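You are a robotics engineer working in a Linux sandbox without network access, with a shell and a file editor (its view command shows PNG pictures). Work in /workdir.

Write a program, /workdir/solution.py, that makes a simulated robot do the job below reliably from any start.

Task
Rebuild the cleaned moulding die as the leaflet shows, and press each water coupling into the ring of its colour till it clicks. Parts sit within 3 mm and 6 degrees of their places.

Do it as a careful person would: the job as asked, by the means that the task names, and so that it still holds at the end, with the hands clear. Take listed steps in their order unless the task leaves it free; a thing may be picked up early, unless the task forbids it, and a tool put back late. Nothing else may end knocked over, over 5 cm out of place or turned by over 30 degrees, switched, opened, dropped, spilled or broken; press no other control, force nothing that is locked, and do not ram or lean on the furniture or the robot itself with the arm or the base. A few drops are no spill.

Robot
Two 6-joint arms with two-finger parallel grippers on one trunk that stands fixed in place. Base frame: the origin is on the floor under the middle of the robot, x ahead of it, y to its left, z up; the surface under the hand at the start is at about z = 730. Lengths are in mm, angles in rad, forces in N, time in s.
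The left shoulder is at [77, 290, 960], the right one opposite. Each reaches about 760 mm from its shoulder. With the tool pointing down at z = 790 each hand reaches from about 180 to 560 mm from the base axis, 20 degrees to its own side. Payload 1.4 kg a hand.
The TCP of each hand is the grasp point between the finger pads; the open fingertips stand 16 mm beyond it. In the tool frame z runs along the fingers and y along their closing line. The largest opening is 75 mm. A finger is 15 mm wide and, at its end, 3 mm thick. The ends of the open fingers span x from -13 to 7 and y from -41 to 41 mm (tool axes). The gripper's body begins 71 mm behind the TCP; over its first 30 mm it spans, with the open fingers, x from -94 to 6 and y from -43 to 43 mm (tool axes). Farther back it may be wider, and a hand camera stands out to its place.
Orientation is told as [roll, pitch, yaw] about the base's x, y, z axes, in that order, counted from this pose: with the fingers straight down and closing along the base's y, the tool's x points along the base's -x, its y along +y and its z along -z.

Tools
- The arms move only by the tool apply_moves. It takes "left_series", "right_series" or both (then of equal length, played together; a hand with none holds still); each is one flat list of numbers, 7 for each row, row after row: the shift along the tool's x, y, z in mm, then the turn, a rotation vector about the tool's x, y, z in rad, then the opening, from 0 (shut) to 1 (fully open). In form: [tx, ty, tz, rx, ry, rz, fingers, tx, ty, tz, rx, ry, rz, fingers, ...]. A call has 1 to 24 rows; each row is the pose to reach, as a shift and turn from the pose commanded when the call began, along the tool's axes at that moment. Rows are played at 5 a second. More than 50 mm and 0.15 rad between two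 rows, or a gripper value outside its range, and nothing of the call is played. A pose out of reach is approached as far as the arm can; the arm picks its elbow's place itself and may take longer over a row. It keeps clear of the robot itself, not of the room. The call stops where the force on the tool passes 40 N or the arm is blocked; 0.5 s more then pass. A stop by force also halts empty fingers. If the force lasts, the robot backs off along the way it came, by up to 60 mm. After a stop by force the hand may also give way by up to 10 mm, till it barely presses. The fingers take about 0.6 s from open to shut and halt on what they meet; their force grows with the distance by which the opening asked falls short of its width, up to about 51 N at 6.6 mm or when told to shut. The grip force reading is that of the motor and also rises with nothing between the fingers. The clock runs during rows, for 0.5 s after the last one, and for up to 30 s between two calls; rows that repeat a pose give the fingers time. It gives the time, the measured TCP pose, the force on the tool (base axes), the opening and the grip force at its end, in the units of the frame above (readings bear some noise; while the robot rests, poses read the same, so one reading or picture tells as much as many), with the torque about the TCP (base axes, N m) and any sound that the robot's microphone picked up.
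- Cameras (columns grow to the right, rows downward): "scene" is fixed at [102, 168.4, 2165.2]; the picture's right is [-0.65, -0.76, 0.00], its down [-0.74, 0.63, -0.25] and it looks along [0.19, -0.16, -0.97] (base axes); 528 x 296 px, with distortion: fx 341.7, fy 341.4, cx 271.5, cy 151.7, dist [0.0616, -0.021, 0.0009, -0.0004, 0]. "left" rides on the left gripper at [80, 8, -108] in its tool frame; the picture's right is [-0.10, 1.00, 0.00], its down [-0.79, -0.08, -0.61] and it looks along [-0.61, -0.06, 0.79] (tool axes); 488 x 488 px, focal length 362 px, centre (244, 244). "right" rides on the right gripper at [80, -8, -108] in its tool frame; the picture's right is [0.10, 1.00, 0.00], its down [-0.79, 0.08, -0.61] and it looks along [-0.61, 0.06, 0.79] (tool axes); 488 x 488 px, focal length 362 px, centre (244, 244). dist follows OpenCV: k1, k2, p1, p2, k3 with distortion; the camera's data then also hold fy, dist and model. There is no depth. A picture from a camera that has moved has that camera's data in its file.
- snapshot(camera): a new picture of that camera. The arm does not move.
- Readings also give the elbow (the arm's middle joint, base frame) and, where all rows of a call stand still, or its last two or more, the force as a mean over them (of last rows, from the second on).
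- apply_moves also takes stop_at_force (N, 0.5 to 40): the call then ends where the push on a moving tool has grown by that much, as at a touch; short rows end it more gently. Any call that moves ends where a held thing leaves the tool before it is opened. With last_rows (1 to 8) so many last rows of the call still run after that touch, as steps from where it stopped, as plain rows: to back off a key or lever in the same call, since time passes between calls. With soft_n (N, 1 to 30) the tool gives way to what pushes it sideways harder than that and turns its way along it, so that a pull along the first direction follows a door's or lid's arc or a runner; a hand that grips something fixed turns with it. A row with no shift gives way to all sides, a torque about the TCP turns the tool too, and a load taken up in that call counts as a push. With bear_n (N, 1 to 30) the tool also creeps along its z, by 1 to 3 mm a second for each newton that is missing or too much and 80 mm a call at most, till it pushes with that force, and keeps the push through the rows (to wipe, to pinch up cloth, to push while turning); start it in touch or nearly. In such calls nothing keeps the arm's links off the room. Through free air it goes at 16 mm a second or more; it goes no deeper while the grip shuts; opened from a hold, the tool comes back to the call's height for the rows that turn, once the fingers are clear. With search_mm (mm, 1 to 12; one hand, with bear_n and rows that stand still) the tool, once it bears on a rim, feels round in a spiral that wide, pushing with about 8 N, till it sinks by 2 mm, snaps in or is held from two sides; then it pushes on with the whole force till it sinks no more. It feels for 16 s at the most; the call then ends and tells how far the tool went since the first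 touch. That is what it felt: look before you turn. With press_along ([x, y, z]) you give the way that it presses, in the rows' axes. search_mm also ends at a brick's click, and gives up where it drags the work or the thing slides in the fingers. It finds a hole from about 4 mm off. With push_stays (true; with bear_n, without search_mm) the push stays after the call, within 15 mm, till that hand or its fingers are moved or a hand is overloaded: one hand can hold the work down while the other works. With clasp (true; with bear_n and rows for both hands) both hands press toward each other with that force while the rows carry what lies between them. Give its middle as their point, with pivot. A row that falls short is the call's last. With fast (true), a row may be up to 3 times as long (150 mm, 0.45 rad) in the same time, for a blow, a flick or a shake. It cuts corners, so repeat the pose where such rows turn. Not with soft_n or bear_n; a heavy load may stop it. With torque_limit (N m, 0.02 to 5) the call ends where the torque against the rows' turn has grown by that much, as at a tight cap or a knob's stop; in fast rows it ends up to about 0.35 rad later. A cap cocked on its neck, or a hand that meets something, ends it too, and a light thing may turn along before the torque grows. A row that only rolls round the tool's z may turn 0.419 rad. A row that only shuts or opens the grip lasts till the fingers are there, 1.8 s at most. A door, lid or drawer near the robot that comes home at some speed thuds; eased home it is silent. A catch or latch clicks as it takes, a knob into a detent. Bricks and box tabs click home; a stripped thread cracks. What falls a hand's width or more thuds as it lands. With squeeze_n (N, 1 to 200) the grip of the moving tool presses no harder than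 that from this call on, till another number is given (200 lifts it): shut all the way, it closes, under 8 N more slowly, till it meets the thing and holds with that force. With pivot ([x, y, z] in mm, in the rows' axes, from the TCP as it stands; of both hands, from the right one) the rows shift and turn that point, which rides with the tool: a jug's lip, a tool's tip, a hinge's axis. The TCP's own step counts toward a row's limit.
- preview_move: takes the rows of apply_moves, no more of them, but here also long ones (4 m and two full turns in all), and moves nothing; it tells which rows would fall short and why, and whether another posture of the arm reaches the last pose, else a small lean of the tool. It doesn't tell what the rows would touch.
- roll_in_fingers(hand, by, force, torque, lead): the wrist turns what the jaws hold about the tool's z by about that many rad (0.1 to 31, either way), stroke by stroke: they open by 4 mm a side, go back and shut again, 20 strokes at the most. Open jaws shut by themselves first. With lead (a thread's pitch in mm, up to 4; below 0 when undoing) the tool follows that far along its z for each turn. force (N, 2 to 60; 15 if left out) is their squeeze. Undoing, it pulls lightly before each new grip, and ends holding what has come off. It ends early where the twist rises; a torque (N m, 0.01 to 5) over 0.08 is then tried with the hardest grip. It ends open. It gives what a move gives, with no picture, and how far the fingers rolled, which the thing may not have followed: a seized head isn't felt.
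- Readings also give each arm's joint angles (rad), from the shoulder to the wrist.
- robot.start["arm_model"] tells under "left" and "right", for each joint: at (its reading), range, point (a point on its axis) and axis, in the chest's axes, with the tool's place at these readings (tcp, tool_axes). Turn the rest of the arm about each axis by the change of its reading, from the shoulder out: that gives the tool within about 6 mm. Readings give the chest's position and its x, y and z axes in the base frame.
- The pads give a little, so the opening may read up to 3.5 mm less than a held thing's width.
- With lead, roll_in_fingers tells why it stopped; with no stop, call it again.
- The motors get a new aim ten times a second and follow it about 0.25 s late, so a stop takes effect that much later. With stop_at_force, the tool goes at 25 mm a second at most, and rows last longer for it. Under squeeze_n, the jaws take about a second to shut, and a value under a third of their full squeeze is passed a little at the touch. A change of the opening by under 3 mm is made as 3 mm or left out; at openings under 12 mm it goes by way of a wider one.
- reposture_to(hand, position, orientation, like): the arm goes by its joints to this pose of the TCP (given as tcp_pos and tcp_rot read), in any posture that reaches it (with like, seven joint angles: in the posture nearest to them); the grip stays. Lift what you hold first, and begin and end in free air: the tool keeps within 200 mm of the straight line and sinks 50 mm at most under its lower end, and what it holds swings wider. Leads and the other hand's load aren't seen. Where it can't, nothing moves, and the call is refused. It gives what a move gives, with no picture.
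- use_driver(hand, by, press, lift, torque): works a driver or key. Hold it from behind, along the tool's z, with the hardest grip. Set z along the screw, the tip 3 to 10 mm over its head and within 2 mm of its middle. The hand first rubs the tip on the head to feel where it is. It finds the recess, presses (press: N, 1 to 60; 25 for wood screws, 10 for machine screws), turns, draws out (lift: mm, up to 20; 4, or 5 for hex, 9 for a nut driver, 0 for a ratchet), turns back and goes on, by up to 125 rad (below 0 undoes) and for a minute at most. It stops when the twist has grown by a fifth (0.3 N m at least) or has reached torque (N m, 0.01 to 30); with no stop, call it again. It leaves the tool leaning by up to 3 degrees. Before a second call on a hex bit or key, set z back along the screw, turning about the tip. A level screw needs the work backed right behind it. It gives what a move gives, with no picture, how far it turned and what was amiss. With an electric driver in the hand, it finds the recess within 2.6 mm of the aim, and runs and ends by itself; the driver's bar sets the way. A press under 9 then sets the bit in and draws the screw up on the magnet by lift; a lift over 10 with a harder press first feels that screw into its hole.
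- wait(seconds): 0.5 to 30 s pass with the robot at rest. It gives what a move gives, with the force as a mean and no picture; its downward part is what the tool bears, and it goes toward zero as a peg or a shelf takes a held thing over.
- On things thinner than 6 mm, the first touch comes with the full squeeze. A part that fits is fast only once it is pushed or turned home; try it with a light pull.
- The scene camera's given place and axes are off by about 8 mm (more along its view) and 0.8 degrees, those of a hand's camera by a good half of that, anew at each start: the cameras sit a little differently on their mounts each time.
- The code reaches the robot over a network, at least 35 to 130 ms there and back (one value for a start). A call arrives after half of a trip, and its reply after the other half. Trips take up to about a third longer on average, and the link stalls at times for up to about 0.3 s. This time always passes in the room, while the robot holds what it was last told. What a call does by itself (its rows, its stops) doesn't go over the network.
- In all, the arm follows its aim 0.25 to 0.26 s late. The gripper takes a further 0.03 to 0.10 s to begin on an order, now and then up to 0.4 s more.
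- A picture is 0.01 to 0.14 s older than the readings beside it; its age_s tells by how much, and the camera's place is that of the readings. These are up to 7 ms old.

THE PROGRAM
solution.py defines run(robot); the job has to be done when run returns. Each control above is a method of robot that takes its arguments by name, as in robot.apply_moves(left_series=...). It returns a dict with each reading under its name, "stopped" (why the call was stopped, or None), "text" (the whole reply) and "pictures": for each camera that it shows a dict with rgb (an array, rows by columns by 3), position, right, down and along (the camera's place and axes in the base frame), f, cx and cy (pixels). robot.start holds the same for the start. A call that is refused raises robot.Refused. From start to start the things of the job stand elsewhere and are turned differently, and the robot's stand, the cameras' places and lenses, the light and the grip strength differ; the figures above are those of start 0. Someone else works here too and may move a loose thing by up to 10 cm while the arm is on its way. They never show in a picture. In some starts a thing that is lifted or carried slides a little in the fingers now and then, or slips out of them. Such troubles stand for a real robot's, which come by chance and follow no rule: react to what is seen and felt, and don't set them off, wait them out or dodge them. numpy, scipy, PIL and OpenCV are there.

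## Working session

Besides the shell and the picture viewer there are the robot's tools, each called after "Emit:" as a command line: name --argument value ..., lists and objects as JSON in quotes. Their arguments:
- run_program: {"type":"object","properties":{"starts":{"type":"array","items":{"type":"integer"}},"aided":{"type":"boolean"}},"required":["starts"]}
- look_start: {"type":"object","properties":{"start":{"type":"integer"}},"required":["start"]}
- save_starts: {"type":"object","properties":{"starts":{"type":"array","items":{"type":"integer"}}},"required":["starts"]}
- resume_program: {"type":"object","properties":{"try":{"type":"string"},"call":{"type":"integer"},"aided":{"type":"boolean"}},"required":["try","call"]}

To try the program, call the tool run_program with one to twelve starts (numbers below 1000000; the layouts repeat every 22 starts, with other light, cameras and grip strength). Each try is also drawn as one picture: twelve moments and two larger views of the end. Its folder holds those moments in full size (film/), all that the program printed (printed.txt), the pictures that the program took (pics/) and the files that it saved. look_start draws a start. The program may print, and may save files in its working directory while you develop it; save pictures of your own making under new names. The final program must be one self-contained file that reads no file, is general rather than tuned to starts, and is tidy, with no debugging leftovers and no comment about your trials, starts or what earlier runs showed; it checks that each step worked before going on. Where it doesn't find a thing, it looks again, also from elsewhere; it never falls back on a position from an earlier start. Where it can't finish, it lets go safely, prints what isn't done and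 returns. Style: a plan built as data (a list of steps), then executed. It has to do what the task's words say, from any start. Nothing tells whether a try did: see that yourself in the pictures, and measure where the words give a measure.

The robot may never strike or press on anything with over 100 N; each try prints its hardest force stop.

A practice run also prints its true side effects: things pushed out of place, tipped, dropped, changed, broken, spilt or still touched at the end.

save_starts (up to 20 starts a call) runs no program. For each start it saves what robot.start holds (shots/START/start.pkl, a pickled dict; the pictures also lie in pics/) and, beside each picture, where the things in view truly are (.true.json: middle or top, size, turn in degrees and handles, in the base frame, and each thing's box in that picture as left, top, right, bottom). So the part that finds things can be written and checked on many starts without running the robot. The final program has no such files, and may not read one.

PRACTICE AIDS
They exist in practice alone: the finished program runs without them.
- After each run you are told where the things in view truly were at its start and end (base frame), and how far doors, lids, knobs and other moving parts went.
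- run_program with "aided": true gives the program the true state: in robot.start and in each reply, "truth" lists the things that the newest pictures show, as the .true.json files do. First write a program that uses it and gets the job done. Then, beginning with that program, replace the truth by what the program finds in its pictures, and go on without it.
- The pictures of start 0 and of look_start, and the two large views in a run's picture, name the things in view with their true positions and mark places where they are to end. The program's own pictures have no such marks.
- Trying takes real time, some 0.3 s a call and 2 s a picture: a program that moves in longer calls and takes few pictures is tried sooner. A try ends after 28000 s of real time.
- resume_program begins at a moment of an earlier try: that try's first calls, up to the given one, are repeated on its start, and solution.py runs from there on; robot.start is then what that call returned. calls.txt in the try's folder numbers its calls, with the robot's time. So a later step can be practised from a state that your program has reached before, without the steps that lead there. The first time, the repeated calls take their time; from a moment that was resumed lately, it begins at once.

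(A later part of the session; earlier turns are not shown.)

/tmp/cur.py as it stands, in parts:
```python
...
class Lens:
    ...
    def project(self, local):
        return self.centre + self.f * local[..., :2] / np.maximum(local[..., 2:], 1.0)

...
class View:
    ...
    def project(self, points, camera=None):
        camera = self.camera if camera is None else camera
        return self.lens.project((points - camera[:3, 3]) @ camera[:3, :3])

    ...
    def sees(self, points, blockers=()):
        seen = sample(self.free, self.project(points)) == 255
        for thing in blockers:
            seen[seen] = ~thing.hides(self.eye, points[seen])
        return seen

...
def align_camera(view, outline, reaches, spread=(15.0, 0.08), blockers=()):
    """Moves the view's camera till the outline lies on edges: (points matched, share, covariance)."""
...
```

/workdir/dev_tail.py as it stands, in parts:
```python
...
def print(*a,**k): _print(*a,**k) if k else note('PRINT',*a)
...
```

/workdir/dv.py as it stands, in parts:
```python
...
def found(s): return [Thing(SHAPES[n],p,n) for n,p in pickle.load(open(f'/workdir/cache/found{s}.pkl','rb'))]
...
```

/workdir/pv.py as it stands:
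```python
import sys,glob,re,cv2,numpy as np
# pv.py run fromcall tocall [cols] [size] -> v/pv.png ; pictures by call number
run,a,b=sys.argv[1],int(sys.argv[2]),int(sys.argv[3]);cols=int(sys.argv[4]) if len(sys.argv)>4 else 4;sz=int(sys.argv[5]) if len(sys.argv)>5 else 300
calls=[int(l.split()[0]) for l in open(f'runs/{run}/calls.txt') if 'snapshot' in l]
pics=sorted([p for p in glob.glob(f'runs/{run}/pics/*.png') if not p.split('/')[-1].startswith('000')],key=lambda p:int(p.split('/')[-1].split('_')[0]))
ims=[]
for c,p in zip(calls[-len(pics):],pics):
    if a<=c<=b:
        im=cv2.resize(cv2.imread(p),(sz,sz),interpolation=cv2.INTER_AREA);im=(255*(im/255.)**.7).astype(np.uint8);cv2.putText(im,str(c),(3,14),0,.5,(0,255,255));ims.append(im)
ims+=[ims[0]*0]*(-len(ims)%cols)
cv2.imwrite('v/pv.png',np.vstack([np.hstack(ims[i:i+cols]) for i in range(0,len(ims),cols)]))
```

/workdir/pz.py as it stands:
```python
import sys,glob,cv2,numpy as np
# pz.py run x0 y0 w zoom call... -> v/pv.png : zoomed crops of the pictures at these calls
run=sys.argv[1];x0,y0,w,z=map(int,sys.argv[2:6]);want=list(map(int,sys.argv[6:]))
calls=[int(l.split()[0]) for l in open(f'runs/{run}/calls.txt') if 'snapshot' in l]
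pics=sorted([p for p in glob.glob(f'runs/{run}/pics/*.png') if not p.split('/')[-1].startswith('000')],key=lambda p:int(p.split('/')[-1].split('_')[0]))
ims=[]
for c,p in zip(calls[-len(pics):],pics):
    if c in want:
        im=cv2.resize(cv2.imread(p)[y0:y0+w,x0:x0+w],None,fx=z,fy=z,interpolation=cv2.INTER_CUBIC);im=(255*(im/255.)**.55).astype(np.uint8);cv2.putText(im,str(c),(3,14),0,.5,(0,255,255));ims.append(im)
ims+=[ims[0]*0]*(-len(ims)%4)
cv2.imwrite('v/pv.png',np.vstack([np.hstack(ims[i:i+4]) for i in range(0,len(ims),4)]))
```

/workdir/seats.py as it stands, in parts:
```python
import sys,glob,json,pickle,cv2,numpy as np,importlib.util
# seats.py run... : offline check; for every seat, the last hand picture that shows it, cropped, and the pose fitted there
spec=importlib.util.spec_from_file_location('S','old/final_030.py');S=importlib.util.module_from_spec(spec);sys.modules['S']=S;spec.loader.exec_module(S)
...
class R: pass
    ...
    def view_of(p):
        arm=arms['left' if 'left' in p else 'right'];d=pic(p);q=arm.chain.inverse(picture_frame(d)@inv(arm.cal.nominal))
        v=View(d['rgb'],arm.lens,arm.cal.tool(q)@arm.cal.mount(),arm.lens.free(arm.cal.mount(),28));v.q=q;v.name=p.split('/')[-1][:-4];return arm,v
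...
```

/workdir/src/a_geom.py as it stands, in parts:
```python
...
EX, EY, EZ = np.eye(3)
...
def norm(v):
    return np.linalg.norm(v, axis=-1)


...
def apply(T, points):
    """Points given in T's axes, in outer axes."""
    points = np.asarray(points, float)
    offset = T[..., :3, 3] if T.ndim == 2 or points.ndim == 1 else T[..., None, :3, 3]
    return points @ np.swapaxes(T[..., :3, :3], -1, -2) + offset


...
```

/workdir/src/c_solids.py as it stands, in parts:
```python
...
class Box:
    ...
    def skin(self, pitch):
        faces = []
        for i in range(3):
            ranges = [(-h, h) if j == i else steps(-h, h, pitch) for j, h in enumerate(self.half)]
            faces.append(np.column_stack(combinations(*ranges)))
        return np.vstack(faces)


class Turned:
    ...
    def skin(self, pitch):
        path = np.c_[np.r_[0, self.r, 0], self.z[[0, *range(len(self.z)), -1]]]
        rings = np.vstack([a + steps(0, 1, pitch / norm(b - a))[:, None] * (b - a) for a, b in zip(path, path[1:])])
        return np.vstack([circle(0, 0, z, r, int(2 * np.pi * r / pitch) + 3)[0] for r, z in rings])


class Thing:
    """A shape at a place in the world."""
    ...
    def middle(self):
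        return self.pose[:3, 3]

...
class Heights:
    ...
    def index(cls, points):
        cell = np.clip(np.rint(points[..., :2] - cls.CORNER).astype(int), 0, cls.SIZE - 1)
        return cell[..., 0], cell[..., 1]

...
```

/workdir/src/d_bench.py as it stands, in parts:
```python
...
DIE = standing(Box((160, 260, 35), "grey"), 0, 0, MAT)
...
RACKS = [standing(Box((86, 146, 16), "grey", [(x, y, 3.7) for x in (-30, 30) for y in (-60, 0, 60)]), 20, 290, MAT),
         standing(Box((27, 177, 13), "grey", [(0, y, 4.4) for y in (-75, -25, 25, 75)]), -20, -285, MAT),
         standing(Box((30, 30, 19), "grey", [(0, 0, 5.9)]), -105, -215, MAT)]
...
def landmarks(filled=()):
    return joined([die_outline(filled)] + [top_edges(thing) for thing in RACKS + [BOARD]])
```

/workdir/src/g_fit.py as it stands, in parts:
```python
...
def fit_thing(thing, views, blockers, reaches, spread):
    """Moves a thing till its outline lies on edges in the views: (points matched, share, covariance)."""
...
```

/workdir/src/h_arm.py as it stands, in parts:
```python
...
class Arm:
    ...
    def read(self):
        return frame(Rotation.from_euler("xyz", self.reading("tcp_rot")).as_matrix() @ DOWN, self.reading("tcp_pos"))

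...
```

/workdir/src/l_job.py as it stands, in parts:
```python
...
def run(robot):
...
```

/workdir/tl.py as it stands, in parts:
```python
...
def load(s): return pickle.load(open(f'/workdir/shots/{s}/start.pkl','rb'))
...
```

View /workdir/v/seats.png

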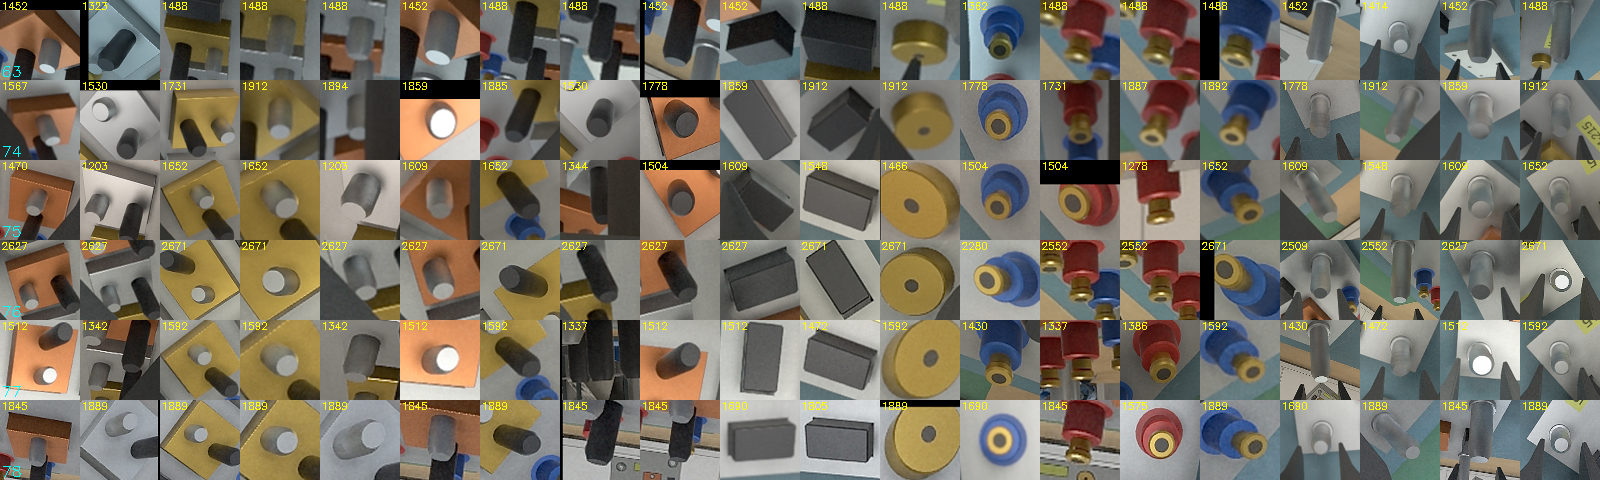

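View /workdir/v/pv.png

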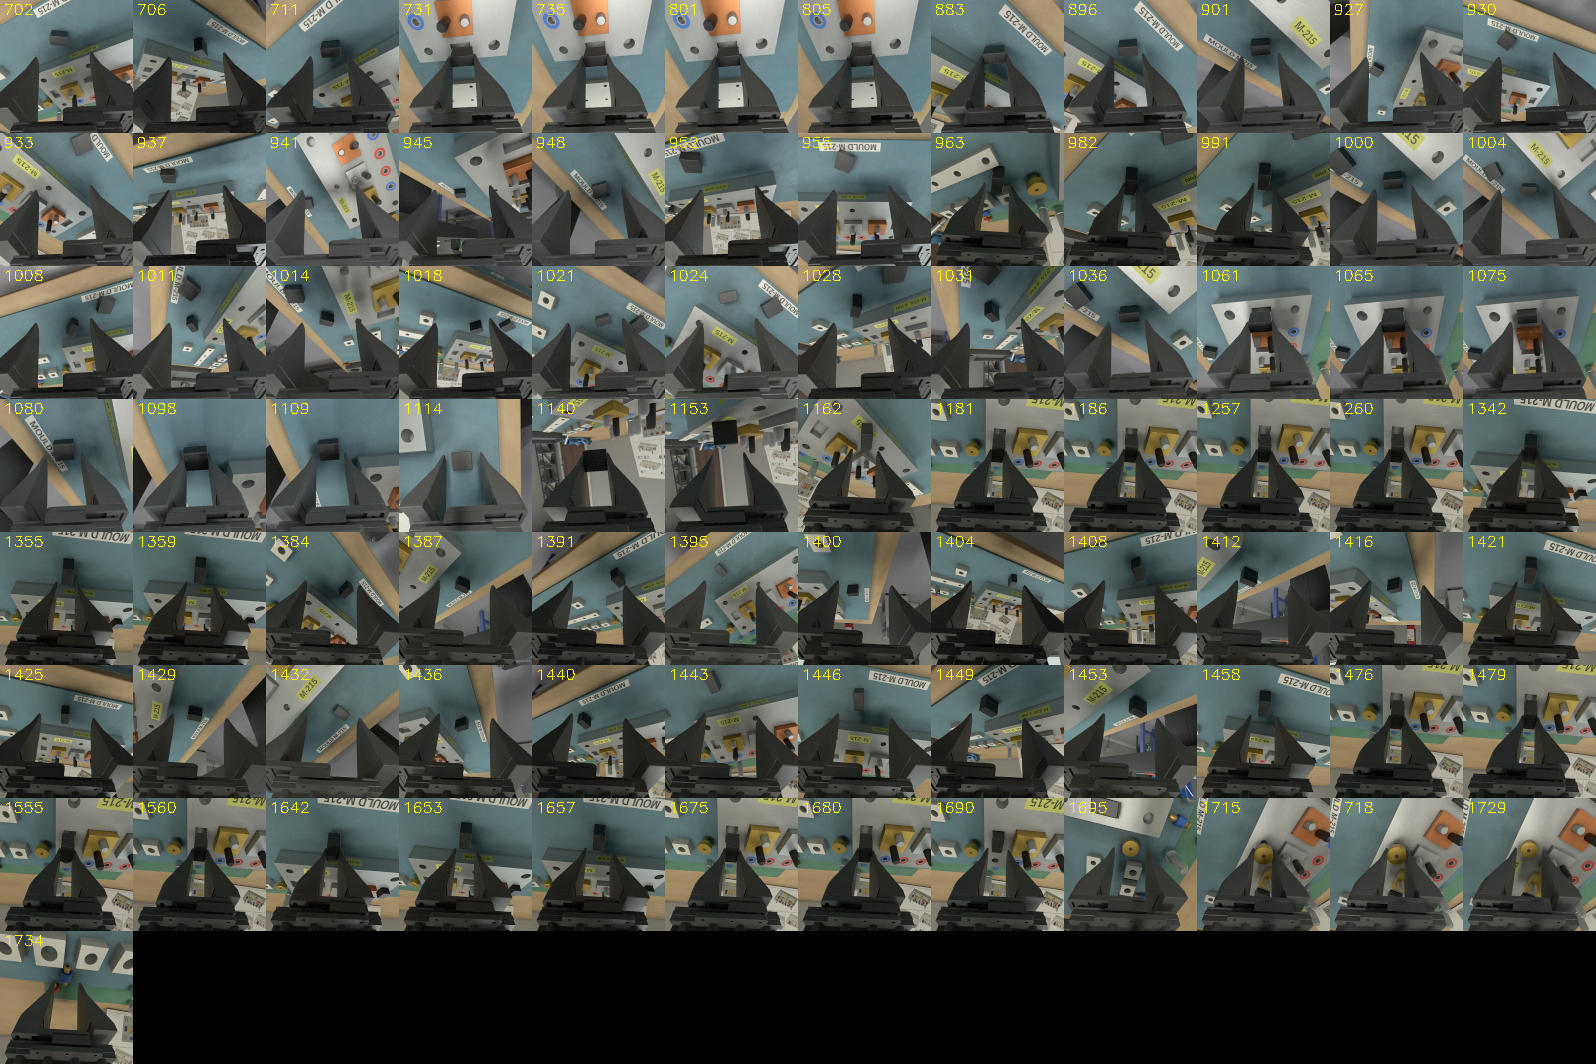

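```bash
cd /workdir; grep -n "lock block" solution.py; sed -n '/^class Box/,/^class /p' solution.py | head -70; grep -n "POCKETS =" -A2 solution.py; python3 - <<'EOF'
import json,glob,collections
c=collections.Counter()
for p in glob.glob('shots/*/*.true.json')+glob.glob('shots/*/pics/*.true.json'):
    d=json.load(open(p));d=d if isinstance(d,list) else d.get('things',d)
    for t in d:
        if 'lock' in t.get('name',''):
            c[json.dumps({k:v for k,v in t.items() if k in('size',)})]+=1;last=t
print(c.most_common(8));print(last)
EOF
```

```text
583:          "lock block": Box((31.5, 17.5, 29.8), "black", (), 1.9), "sprue bush": SPRUE,
2024:        *(Step("lock block", 0, y, 15) for y in (108, -108)),
class Box:
    """A block; holes are (x, y, radius) in its top, and its lower edges may be chamfered."""

    def __init__(self, size, colour, holes=(), chamfer=0.0):
        self.half, self.holes = np.array(size) / 2, holes
        self.height, self.reach = size[2], norm(self.half)
        x, y, z = self.half
        levels = [(0, z), (0, chamfer - z)] + [(chamfer, -z)] * (chamfer > 0)
        rims = np.array([[[a * (x - inset), b * (y - inset), level] for a, b in ((1, 1), (1, -1), (-1, -1), (-1, 1))]
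                         for inset, level in levels])
        pairs = [(rim[i - 1], rim[i]) for rim in rims for i in range(4)] + list(zip(rims[0], rims[1]))
        pitch = max(3.0, max(size) / 25)
        self.edges = joined([line(a, b, pitch) for a, b in pairs] + [circle(a, b, z, r, 12) for a, b, r in holes])
        self.corners = rims.reshape(-1, 3)
        sides = [EX, EY, -EX, -EY]
        self.normals = unit(sides + [EZ, -EZ] + [side - EZ for side in sides] * (chamfer > 0))
        self.offsets = (self.corners @ self.normals.T).max(0)
        inside = [np.linspace(2.5 - h, h - 2.5, n) for h, n in zip(self.half, (4, 4, 3))]
        points = np.column_stack(combinations(*inside))
        self.core = points, [colour] * len(points)
        points = np.column_stack(combinations(*[(-h - 4, -0.6 * h, 0.6 * h, h + 4) for h in self.half]))
        points = points[(np.abs(points) > self.half).sum(1) == 1]
        self.halo = points, [colour] * len(points)

    def distance(self, points):
        beyond = np.abs(points) - self.half
        return norm(np.maximum(beyond, 0)) + np.minimum(beyond.max(-1), 0)

    def span(self, origins, rays, shrink):
        """Where rays enter and leave the block, in multiples of their length."""
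        closing = rays @ self.normals.T
        closing = np.where(np.abs(closing) < 1e-9, 1e-9, closing)
        meeting = (self.offsets - shrink - origins @ self.normals.T) / closing
        return np.where(closing < 0, meeting, -np.inf).max(-1), np.where(closing > 0, meeting, np.inf).min(-1)

    def hides(self, eye, points):
        enter, leave = self.span(points, eye - points, 0.1)
        return (enter < leave) & (leave > 0) & (enter < 1)

    def outline(self, eye):
        points, tangents = self.edges
        seen = ~self.hides(eye, points)
        return points[seen], tangents[seen]

    def skin(self, pitch):
        faces = []
        for i in range(3):
            ranges = [(-h, h) if j == i else steps(-h, h, pitch) for j, h in enumerate(self.half)]
            faces.append(np.column_stack(combinations(*ranges)))
        return np.vstack(faces)


class Turned:
501:POCKETS = [(0, y, 45, 45) for y in (-60, 0, 60)] + [(0, y, 33, 19) for y in (-108, 108)]
502-MOUTHS = [((x, y), rectangle(x, y, 0, length, width, 4.5)) for x, y, length, width in POCKETS]
503-MOUTHS += [((x, y), circle(x, y, 0, r)) for x, y, r in ROUND_HOLES]
[('{"size": [18.0, 32.0, 30.0]}', 120)]
{'name': 'lock block', 'centre': [458.0, -441.0, 753.0], 'size': [18.0, 32.0, 30.0], 'yaw': -53.0, 'tilt': 0, 'foot_top_z': [738.0, 768.0]}
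```

```bash
cd /workdir; python3 pz.py 032_start76 175 115 140 3 731 1061 1075 1140 1181 1476 1680 1690
```

```text
(no output)
```

View /workdir/v/pv.png

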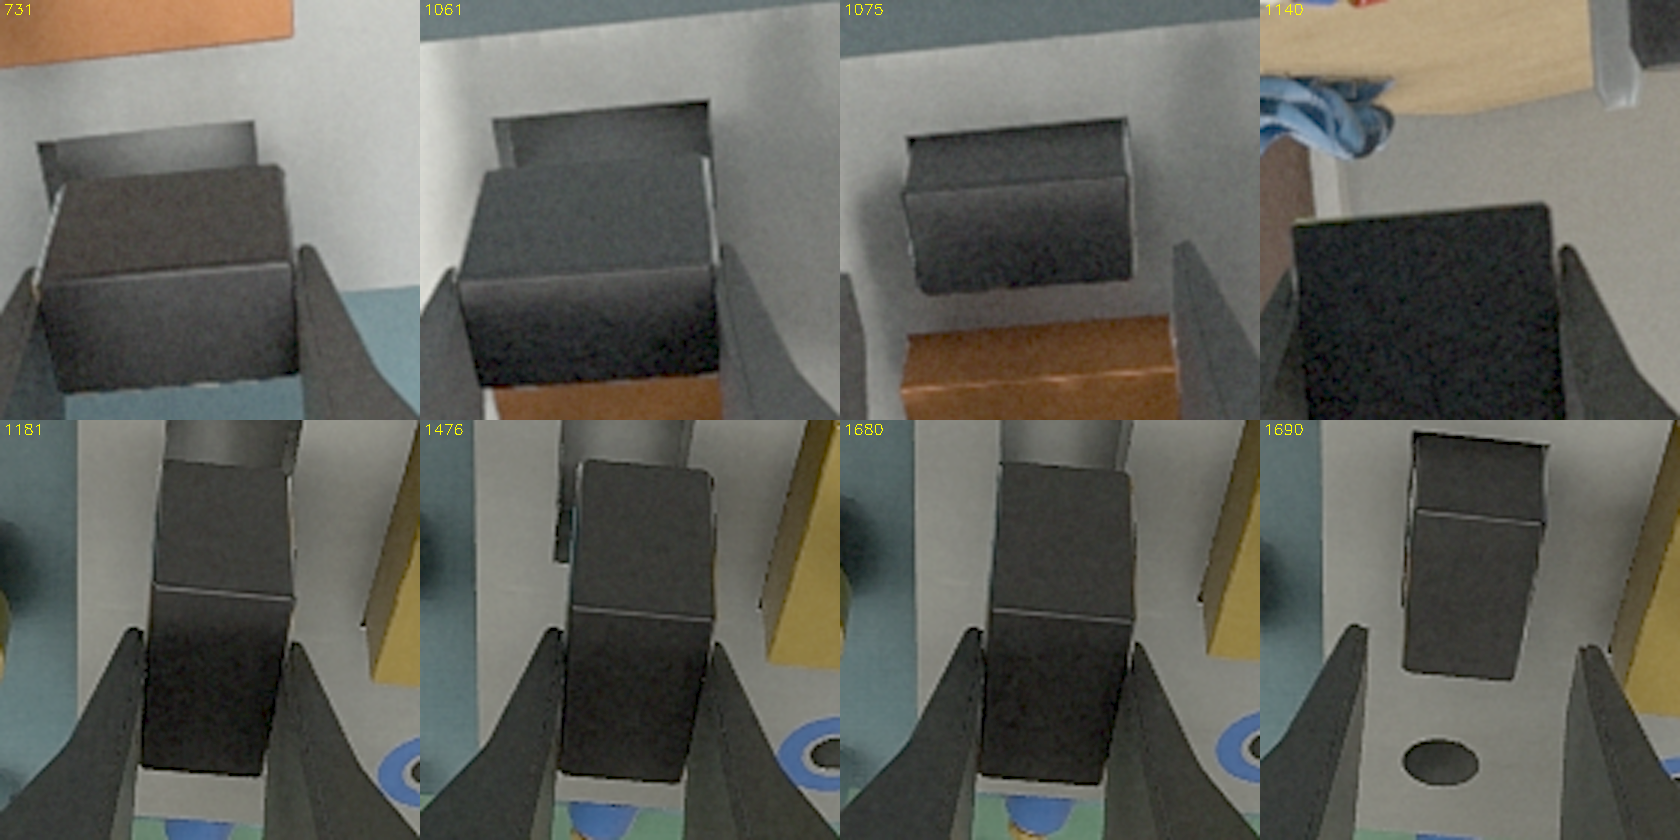

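```bash
cd /workdir; python3 - <<'EOF'
s=open('seats.py').read()
s=s[:s.index("    got={}")]+'''    tiles=[]
    for i in (9,10):
        w=want[i];found=[]
        for p in pics[::-1][:120]:
            arm,v=view_of(p)
            if v.sees(w.middle[None]+14*EZ).mean()<1 or norm(v.eye-w.middle)>200: continue
            n,share,_=align_camera(v,landmarks([w.middle for w in want]),(14,10,8,6,4,3,2,2),(6.0,0.02),[DIE]+RACKS+want)
            if n<50 or share<0.4: continue
            others=[DIE]+[o for o in want if o is not w];pts=apply(w.pose,w.shape.skin(3.0));pts=pts[pts[:,2]>14]
            if v.sees(pts,others).mean()<0.97: continue
            t=Thing(w.shape,w.pose);n,share,_=fit_thing(t,[v],others,(4,3,2,2),[1.5,1.5,2,0.05,0.05,0.05])
            if share<0.45 or t.middle[2]>4: continue
            c=v.project(w.middle+11*EZ);k=v.lens.f/norm(v.eye-w.middle-15*EZ)*22
            im=cv2.warpAffine(v.rgb[...,::-1],np.array([[k/100,0,c[0]-k],[0,k/100,c[1]-k]]),(200,200),flags=cv2.INTER_CUBIC|cv2.WARP_INVERSE_MAP)
            im=(255*(im/255.)**.55).astype(np.uint8);cv2.putText(im,run[9:]+' '+'LR'[i-9]+' '+v.name.split('_')[0],(1,12),0,.45,(0,255,255));found.append((norm(v.eye-w.middle),im))
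        found.sort(key=lambda f:f[0]);found=[f[1] for f in found[:8:2]];tiles+=found+[np.zeros((200,200,3),np.uint8)]*(4-len(found))
    cv2.imwrite(f'v/lock_{run}.png',np.hstack(tiles))
'''
open('locks.py','w').write(s)
EOF
ulimit -v 2500000; export OMP_NUM_THREADS=1
python3 locks.py 032_start76 030_start58 & python3 locks.py 032_start74 032_start77; wait
python3 - <<'EOF'
import cv2,numpy as np
cv2.imwrite('v/seats.png',np.vstack([cv2.imread(f'v/lock_{r}.png') for r in ('032_start76','030_start58','032_start74','032_start77')]))
EOF
```

```text
(no output)
```

View /workdir/v/seats.png

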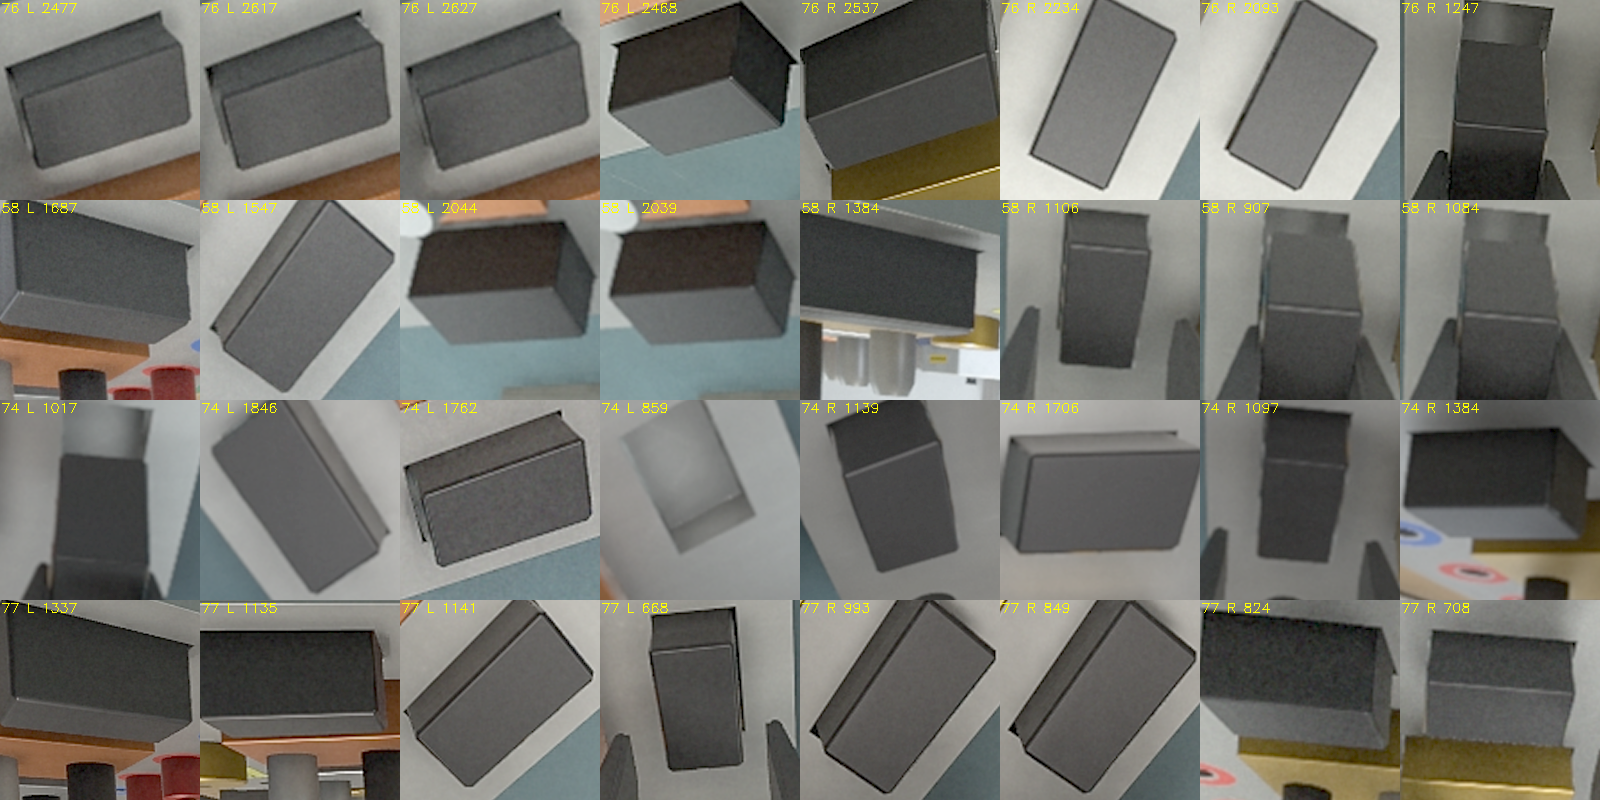

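```bash
cd /workdir; cmp solution.py old/final_030.py && cat > solution.py <<'EOF'
def run(robot):
    for side in ("left", "right"):
        for thing in robot.snapshot(camera=side).get("truth", []):
            if "lock" in thing["name"]:
                print(side, thing)
    for thing in robot.snapshot(camera="scene").get("truth", []):
        if "lock" in thing["name"]:
            print("scene", thing)
EOF
sed -n '1688,1692p' runs/032_start76/calls.txt
```

```text
1688 2347.7 s apply_moves
1689 2349.3 s apply_moves
1690 2349.4 s snapshot
1691 2351.3 s preview_move
1692 2352.0 s apply_moves
```

Emit:
resume_program --try "032_start76" --call 1690 --aided true

```text
start 76: the program ran to its end; ended at 2350 s after 3 calls; force stops 0; side effects: none; picture: runs/033_start76/film.png
truly, at the start (base frame, mm): copper insert middle [378.0, 280.0, 753.0], turned -90.0 degrees; short core pin middle [267.0, 440.0, 736.0], turned 103.0 degrees; tall core pin middle [592.0, 409.0, 761.0], turned -179.0 degrees; steel insert middle [405.0, 500.0, 751.0], turned 25.0 degrees; short core pin middle [518.0, 247.0, 754.0], turned -14.0 degrees; tall core pin middle [485.0, 261.0, 761.0], turned -42.0 degrees; brass insert middle [520.0, 487.0, 753.0], turned -56.0 degrees; short core pin middle [594.0, 485.0, 754.0], turned 17.0 degrees; thick guide pillar middle [650.0, -50.0, 766.0], turned -97.0 degrees; guide pillar middle [585.0, 4.0, 774.0], turned -88.0 degrees; guide pillar middle [595.0, -87.0, 774.0], turned 163.0 degrees; guide pillar middle [573.0, -376.0, 763.0], turned 175.0 degrees; lock block middle [492.0, -139.0, 753.0], turned -122.0 degrees; lock block middle [373.0, -280.0, 753.0], turned -90.0 degrees; sprue bush middle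 [521.0, -88.0, 753.0], turned 5.0 degrees; blue water coupling middle [580.0, -215.0, 746.0], turned 91.0 degrees
truly, at the end (base frame, mm): copper insert middle [478.0, 130.0, 772.0], turned -90.0 degrees; steel insert middle [478.0, 71.0, 772.0], turned -90.0 degrees; short core pin middle [466.0, 11.0, 788.0], turned -96.0 degrees; tall core pin middle [490.0, 71.0, 795.0], turned 4.0 degrees; brass insert middle [478.0, 10.0, 772.0], turned -90.0 degrees; tall core pin middle [490.0, 11.0, 795.0], turned -89.0 degrees; thick guide pillar middle [650.0, -50.0, 766.0], turned -97.0 degrees; guide pillar middle [585.0, 4.0, 774.0], turned -88.0 degrees; guide pillar middle [595.0, -87.0, 774.0], turned 163.0 degrees; guide pillar middle [573.0, -376.0, 763.0], turned 173.0 degrees; lock block middle [478.0, 178.0, 774.0], turned -90.0 degrees; lock block middle [478.0, -37.0, 774.0], turned 90.0 degrees; sprue bush middle [521.0, -88.0, 753.0], turned 5.0 degrees; red water coupling middle [618.0, -233.0, 740.0], turned -36.0 degrees; blue water coupling middle [589.0, -31.0, 746.0], turned 80.0 degrees; die plate middle [478.0, 70.0, 755.0], turned -90.0 degrees
left {'name': 'lock block', 'centre': [478.0, 178.0, 774.0], 'size': [18.0, 32.0, 30.0], 'yaw': -90.0, 'tilt': 0, 'foot_top_z': [759.0, 789.0]}
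left {'name': 'lock block', 'centre': [478.0, -37.0, 774.0], 'size': [18.0, 32.0, 30.0], 'yaw': 90.0, 'tilt': 180, 'foot_top_z': [759.0, 789.0]}
right {'name': 'lock block', 'centre': [478.0, 178.0, 774.0], 'size': [18.0, 32.0, 30.0], 'yaw': -90.0, 'tilt': 0, 'foot_top_z': [759.0, 789.0]}
right {'name': 'lock block', 'centre': [478.0, -37.0, 774.0], 'size': [18.0, 32.0, 30.0], 'yaw': 90.0, 'tilt': 180, 'foot_top_z': [759.0, 789.0]}
scene {'name': 'lock block', 'centre': [478.0, 178.0, 774.0], 'size': [18.0, 32.0, 30.0], 'yaw': -90.0, 'tilt': 0, 'foot_top_z': [759.0, 789.0]}
scene {'name': 'lock block', 'centre': [478.0, -37.0, 774.0], 'size': [18.0, 32.0, 30.0], 'yaw': 90.0, 'tilt': 180, 'foot_top_z': [759.0, 789.0]}
```

```bash
cd /workdir; cp old/final_030.py solution.py; md5sum solution.py
python3 pv.py 032_start76 560 740 7 220
python3 - <<'EOF'
import json,glob,collections
seen={}
for p in glob.glob('shots/*/*.true.json')+glob.glob('shots/*/pics/*.true.json'):
    d=json.load(open(p));d=d if isinstance(d,list) else d.get('things',d)
    for t in d:
        seen[(int(p.split('/')[1])%22,t['name'],tuple(round(c/10) for c in t['centre']))]=t.get('tilt') if 'centre' in t else None
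for key in ('lock','short core','tall core','insert','sprue'):
    print(key,sorted(collections.Counter(v for k,v in seen.items() if key in k[1]).items(),key=str))
print([(k[0],v) for k,v in seen.items() if 'lock' in k[1] and v])
EOF
grep -n -i "tilt" dev_tail.py; grep -n "core pin\"" solution.py | head -3; sed -n 570,590p solution.py
```

```text
918e055106047d9e6e8b6800f304baff  solution.py
lock [(0, 37), (24, 1), (29, 1), (90, 1)]
short core [(0, 38), (6, 1), (90, 4)]
tall core [(0, 49), (90, 4)]
insert [(0, 50), (12, 2), (13, 1), (14, 2), (15, 2), (16, 1), (19, 1)]
sprue [(0, 19), (7, 1)]
[(3, 24), (14, 90), (19, 29)]
54:    return f"ERR {np.array([e@h,e@cross(EZ,h),e[2]])} tilt {np.degrees(np.arccos(np.clip(pose[2,2],-1,1))):.0f}/{t['tilt']}"
77:    if m: note(' LOST',[(t['name'],(np.array(t['centre'])-die_at()).tolist(),t['tilt']) for t in s.arms[0].robot.snapshot(camera='scene').get('truth') or [] if t['name'] in m and all(norm(p.middle-np.array(t['centre'])+die_at())>6 for p in s.bench.parts())])
586:          "tall core pin": pin(47, "black"), "short core pin": pin(33, "grey")}
2022:        *(Step("short core pin", -12, y, 15, 14) for y in (-60, 0, 60)),
2023:        *(Step("tall core pin", 12, y, 15, 14) for y in (-60, 0, 60)),
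                   (28, 4.5, "brass"), (34, 4.5, "brass"), (34, 5.5, "brass"), (37, 5.5, "brass"),
                   (38, 4.5, "brass")], 2.5)


def insert(colour):
    return Box((44, 44, 30), colour, [(-12, 0, 4.1), (12, 0, 4.1)], 1.8)


SPRUE = Turned([(0, 4.5, "brass"), (1.3, 5.6, "brass"), (18, 5.6, "brass"), (18, 14, "brass"), (30, 14, "brass"),
                (31, 13.3, "brass")], 2.6)

# In the order in which they are easiest to tell from everything else.
SHAPES = {"copper insert": insert("copper"), "brass insert": insert("brass"), "steel insert": insert("grey"),
          "lock block": Box((31.5, 17.5, 29.8), "black", (), 1.9), "sprue bush": SPRUE,
          "blue water coupling": coupling("blue"), "red water coupling": coupling("red"),
          "guide pillar": pillar(7), "thick guide pillar": pillar(9),
          "tall core pin": pin(47, "black"), "short core pin": pin(33, "grey")}


def weight(shape):
    """Roughly, in newtons."""
```

View /workdir/v/pv.png

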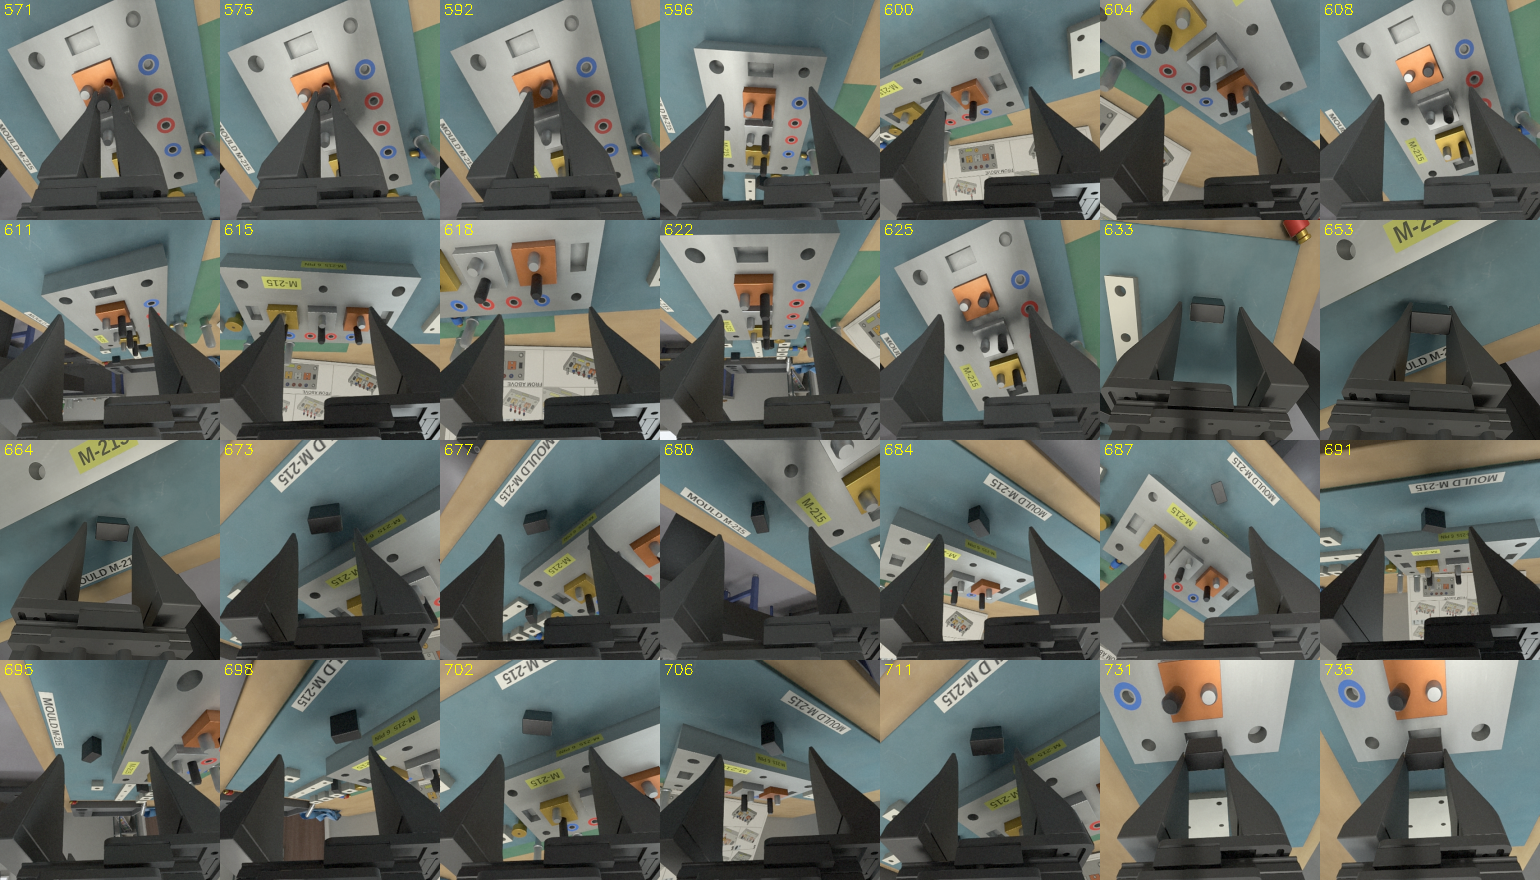

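```bash
cd /workdir; python3 pz.py 032_start76 170 100 150 3 955 1080 1109 1114 1162 1355 1453 1657; grep -n "def pin" -A3 solution.py; sed -n 45,80p dev_tail.py | cut -c1-220; grep -h -o "tilt [0-9]*/[0-9]*" runs/02[6-9]_*/log.txt | awk '{split($2,a,"/"); d=a[1]-a[2]; if (d>60||d<-60) print}' | sort | uniq -c | sort -rn | head; ls runs/029_start49
```

```text
558:def pin(length, colour):
559-    return Turned([(0, 2.3, colour), (1.8, 3.6, colour), (15, 3.6, colour), (15, 6, colour), (length - 4, 6, colour),
560-                   (length, 4.5, colour)])
561-
        return r
    if isinstance(owner,dict): owner[name]=g
    else: setattr(owner,name,g)
def die_at():
    d=np.mean([inv(a.cal.foot(a.cal.x))[:2,3] for a in ST['job'].arms],0);return np.r_[np.round((d-[28,20])/50)*50+[28,20],773]
def versus(name,pose):
    T=[(norm(np.array(t['centre'])-die_at()-pose[:3,3]),i) for i,t in enumerate(ST['truth'] or []) if t['name']==name]
    if not T: return ''
    t=ST['truth'][min(T)[1]];e=pose[:3,3]-(np.array(t['centre'])-die_at());h=unit(-ST['job'].active.tool[:3,0]*[1,1,0])
    return f"ERR {np.array([e@h,e@cross(EZ,h),e[2]])} tilt {np.degrees(np.arccos(np.clip(pose[2,2],-1,1))):.0f}/{t['tilt']}"
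def _bf(r,b,thing,view,*a):
    name=next(n for n,s in SHAPES.items() if s is thing.shape);W=ST['job'].active.tool@r[0] if ST['tag']=='hand' else r[0]
    d=difference(r[0],thing.pose);note('  fit',ST['tag'],'pic',ST['pic'],f'share {r[1]:.2f}','d',d[:3],np.degrees(d[3:]),'at',r[0][:3,3],versus(name,W));shot(Thing(thing.shape,r[0]),view,f"{ST['pic']} {ST['tag']} {r[1]:.
    RECS.append(dict(tag=ST['tag'],pic=ST['pic'],camera=view.camera,prior=thing.pose,fit=r[0],share=r[1],name=next(n for n,s in SHAPES.items() if s is thing.shape),side=ST['job'].active.side,gap=ST['job'].active.gap,moun
wrapf(globals(),'two_fits',lambda r,*a:_bf((r[1] if r[1][1]>max(r[0][1]+.15,.62) else r[0]) if ST['tag']=='hand' else max(r,key=lambda f:f[1]),*a))
for _o,_n,_t in ((Bench,'confirm','see'),(Load,'measure','hand')): wrapf(_o,_n,before=lambda *a,_t=_t,**k:ST.update(tag=_t))
wrapf(Bench,'align',lambda r,b,s,v,rough,bl:ST['job'].explored and note('  align',rough,r[0],'moved',apply(v.camera@inv(b),g:=v.ground([244,200],0) if v.eye[2]>40 else v.eye)-g),lambda s,v,*a:v.camera)
wrapf(Arm,'creep',lambda r,b,s,tool,p,*a,**k:note('  crept',*a,*k,'to',tool[:3,3],r,'miss',s.miss(p),'calls',ST['call']-b,'F',s.reading('wrist_force')),lambda *a,**k:ST['call'])
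wrapf(Arm,'grip',lambda r,b,s,o,*a,**k:note('  grip',round(o,1),'gap',s.gap,'N',s.reading('grip_force'),'miss',s.miss(TIPS) if hasattr(s,'miss') else ''))
wrapf(Arm,'settle',lambda r,b,s,tool,p:note('  settled',s.miss(p),'calls',ST['call']-b),lambda *a,**k:ST['call'])
wrapf(Arm,'bear',lambda r,b,s,f,*a:f<0 and note('  bear',round(f,1),'miss',s.miss(s.point),'F',s.reading('wrist_force')))
wrapf(Job,'lift',lambda r,b,s,arm,load:r or note('  STUCK'))
wrapf(Arm,'go',lambda r,*a,**k:r or note('  NO ROUTE',a[2][:3,3]))
wrapf(Job,'enter',lambda r,b,s,arm,load,tool,place:note('  enter','tip xy off',(apply(arm.tool,load.tip)-apply(tool,load.tip))[:2],'depth',round(place.mouth-apply(arm.tool,load.tip)[2],1),'F',arm.reading('wrist_force')))
wrapf(Job,'take',lambda r,*a:note(' took',bool(r)),lambda s,m:note(' TAKE',m.part.name,m.part.middle,f"up{m.part.pose[2,2]:.2f} {m.arm.side} risk {m.risk:.2f} lean {np.arcsin(-m.tool[2,0]):+.2f} roll {m.tool[2,1]:+.2f} w
wrapf(Job,'bring',lambda r,b,s,arm,load,place:note('  brought',r[0].pose[:3,3],f'lean {np.arcsin(-r[1][2,0]):+.2f}','early',round((r[1]@load.held)[2,3]-r[0].pose[2,3],1)))
wrapf(Job,'search_near',lambda r,b,s,arm,lost,*_:note(' SEARCHED',lost.name,lost.middle,'new',[(p.name,p.middle.round(1).tolist(),round(float(p.pose[2,2]),2),round(float(p.merit),2)) for p in s.bench.loose if p not in b]
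RNG=np.random.default_rng();DROP=0
wrapf(Job,'take',lambda r,*a:ST.update(drop=int(RNG.integers(6,44)) if r and (RNG.random()<DROP or ST['step'] in FORCE and not FORCE.remove(ST['step'])) else None))
wrapf(Job,'put',None,None);wrapf(Job,'bring',lambda *a:ST.update(drop=None))
def _lost(r,b,s,*a):
    m=s.bench.missing()
    if m: note(' LOST',[(t['name'],(np.array(t['centre'])-die_at()).tolist(),t['tilt']) for t in s.arms[0].robot.snapshot(camera='scene').get('truth') or [] if t['name'] in m and all(norm(p.middle-np.array(t['centre'])+d
wrapf(Job,'search_near',_lost);wrapf(Job,'search_all',_lost);wrapf(Job,'search_all',lambda r,b,s,*a:note(' SEARCHED ALL missing',s.bench.missing()))
wrapf(Job,'next_move',lambda r,b,s,name,seat:r or (note(' NO MOVE',[(p.middle.round(1).tolist(),p.pose[:3,2].round(2).tolist()) for p in s.bench.loose if p.name==name]),pickle.dump(dump(s),open(f"nomove{ST['call']}.pkl",
def _ep(r,b,s,wanted,hints=()):
     25 tilt 0/90
     24 tilt 90/0
     16 tilt 1/90
      8 tilt 91/0
      8 tilt 89/0
      6 tilt 0/91
      4 tilt 0/180
      4 tilt 0/179
      2 tilt 94/0
      2 tilt 91/1
calls.txt
ck0_151.pkl
ck10_812.pkl
ck1_197.pkl
ck2_239.pkl
ck3_286.pkl
ck4_324.pkl
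ck5_366.pkl
ck6_481.pkl
ck7_545.pkl
ck8_593.pkl
ck9_669.pkl
ep151.pkl
ep438.pkl
ep712.pkl
ep771.pkl
ep853.pkl
ep914.pkl
film
film.png
log.txt
pics
printed.txt
recs.pkl
sheet0.jpg
solution.py
```

View /workdir/v/pv.png

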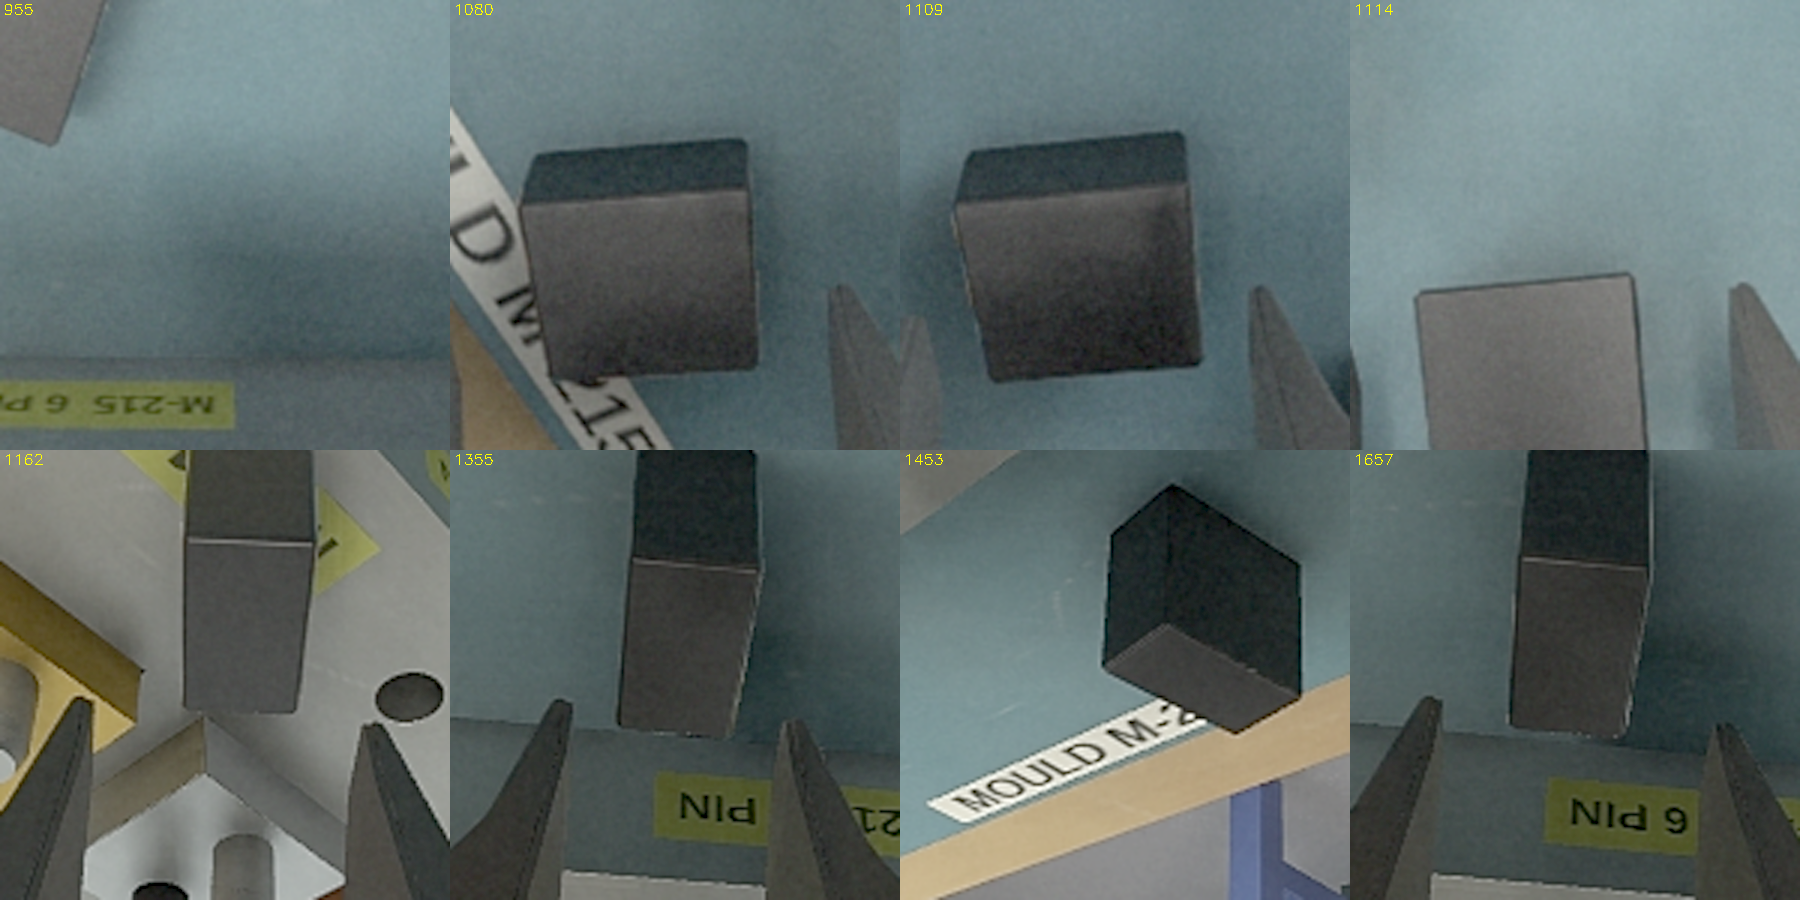

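```bash
cd /workdir; for f in $(grep -l -E "tilt 0/1(80|79)" runs/02[6-9]_*/log.txt); do echo $f; awk '/ TAKE /{t=$0} /tilt 0\/1(80|79)/{print substr(t,1,50) " || " substr($0,1,40) substr($0,length($0)-12)}' $f; done
python3 - <<'EOF'
import glob,cv2,numpy as np
def load(run):
    calls=[int(l.split()[0]) for l in open(f'runs/{run}/calls.txt') if 'snapshot' in l]
    pics=sorted([p for p in glob.glob(f'runs/{run}/pics/*.png') if not p.split('/')[-1].startswith('000')],key=lambda p:int(p.split('/')[-1].split('_')[0]))
    return dict(zip(calls[-len(pics):],pics))
A,B=load('032_start76'),load('030_start58');ims=[]
for D,c,x,y,w in ((A,1140,175,150,130),(A,1153,190,70,130),(B,728,190,130,130),(B,740,185,55,130),(A,698,215,90,110),(A,673,180,125,110),(A,1453,235,95,110),(A,1449,235,95,110)):
    im=cv2.resize(cv2.imread(D[c])[y:y+w,x:x+w],(400,400),interpolation=cv2.INTER_CUBIC);im=(255*(im/255.)**.45).astype(np.uint8);cv2.putText(im,('76 ' if D is A else '58 ')+str(c),(3,14),0,.5,(0,255,255));ims.append(im)
cv2.imwrite('v/pv.png',np.vstack([np.hstack(ims[:4]),np.hstack(ims[4:])]))
EOF
```

```text
runs/026_start36/log.txt
[636 995s]  TAKE lock block [-120.0 -147.0 -19.3]  || [661 1054s]   fit hand pic 661 share 0.97] tilt 0/179
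[636 995s]  TAKE lock block [-120.0 -147.0 -19.3]  || [686 1089s]   fit see pic 686 share 0.881] tilt 0/180
runs/029_start55/log.txt
[805 1304s]  TAKE lock block [-93.4 -262.8 -25.6]  || [841 1375s]   fit see pic 841 share 0.881] tilt 0/180
[841 1375s]  TAKE lock block [-55.6 -53.9 14.9] up || [870 1415s]   fit hand pic 870 share 0.91] tilt 0/179
[841 1375s]  TAKE lock block [-55.6 -53.9 14.9] up || [900 1445s]   fit see pic 900 share 0.869] tilt 0/180
runs/029_start56/log.txt
[1046 1539s]  TAKE lock block [-54.3 -49.8 15.0] u || [1075 1581s]   fit hand pic 1075 share 05] tilt 0/179
[1046 1539s]  TAKE lock block [-54.3 -49.8 15.0] u || [1079 1591s]   fit hand pic 1079 share 00] tilt 0/179
[1046 1539s]  TAKE lock block [-54.3 -49.8 15.0] u || [1089 1601s]   fit see pic 1089 share 0.4] tilt 0/180
```

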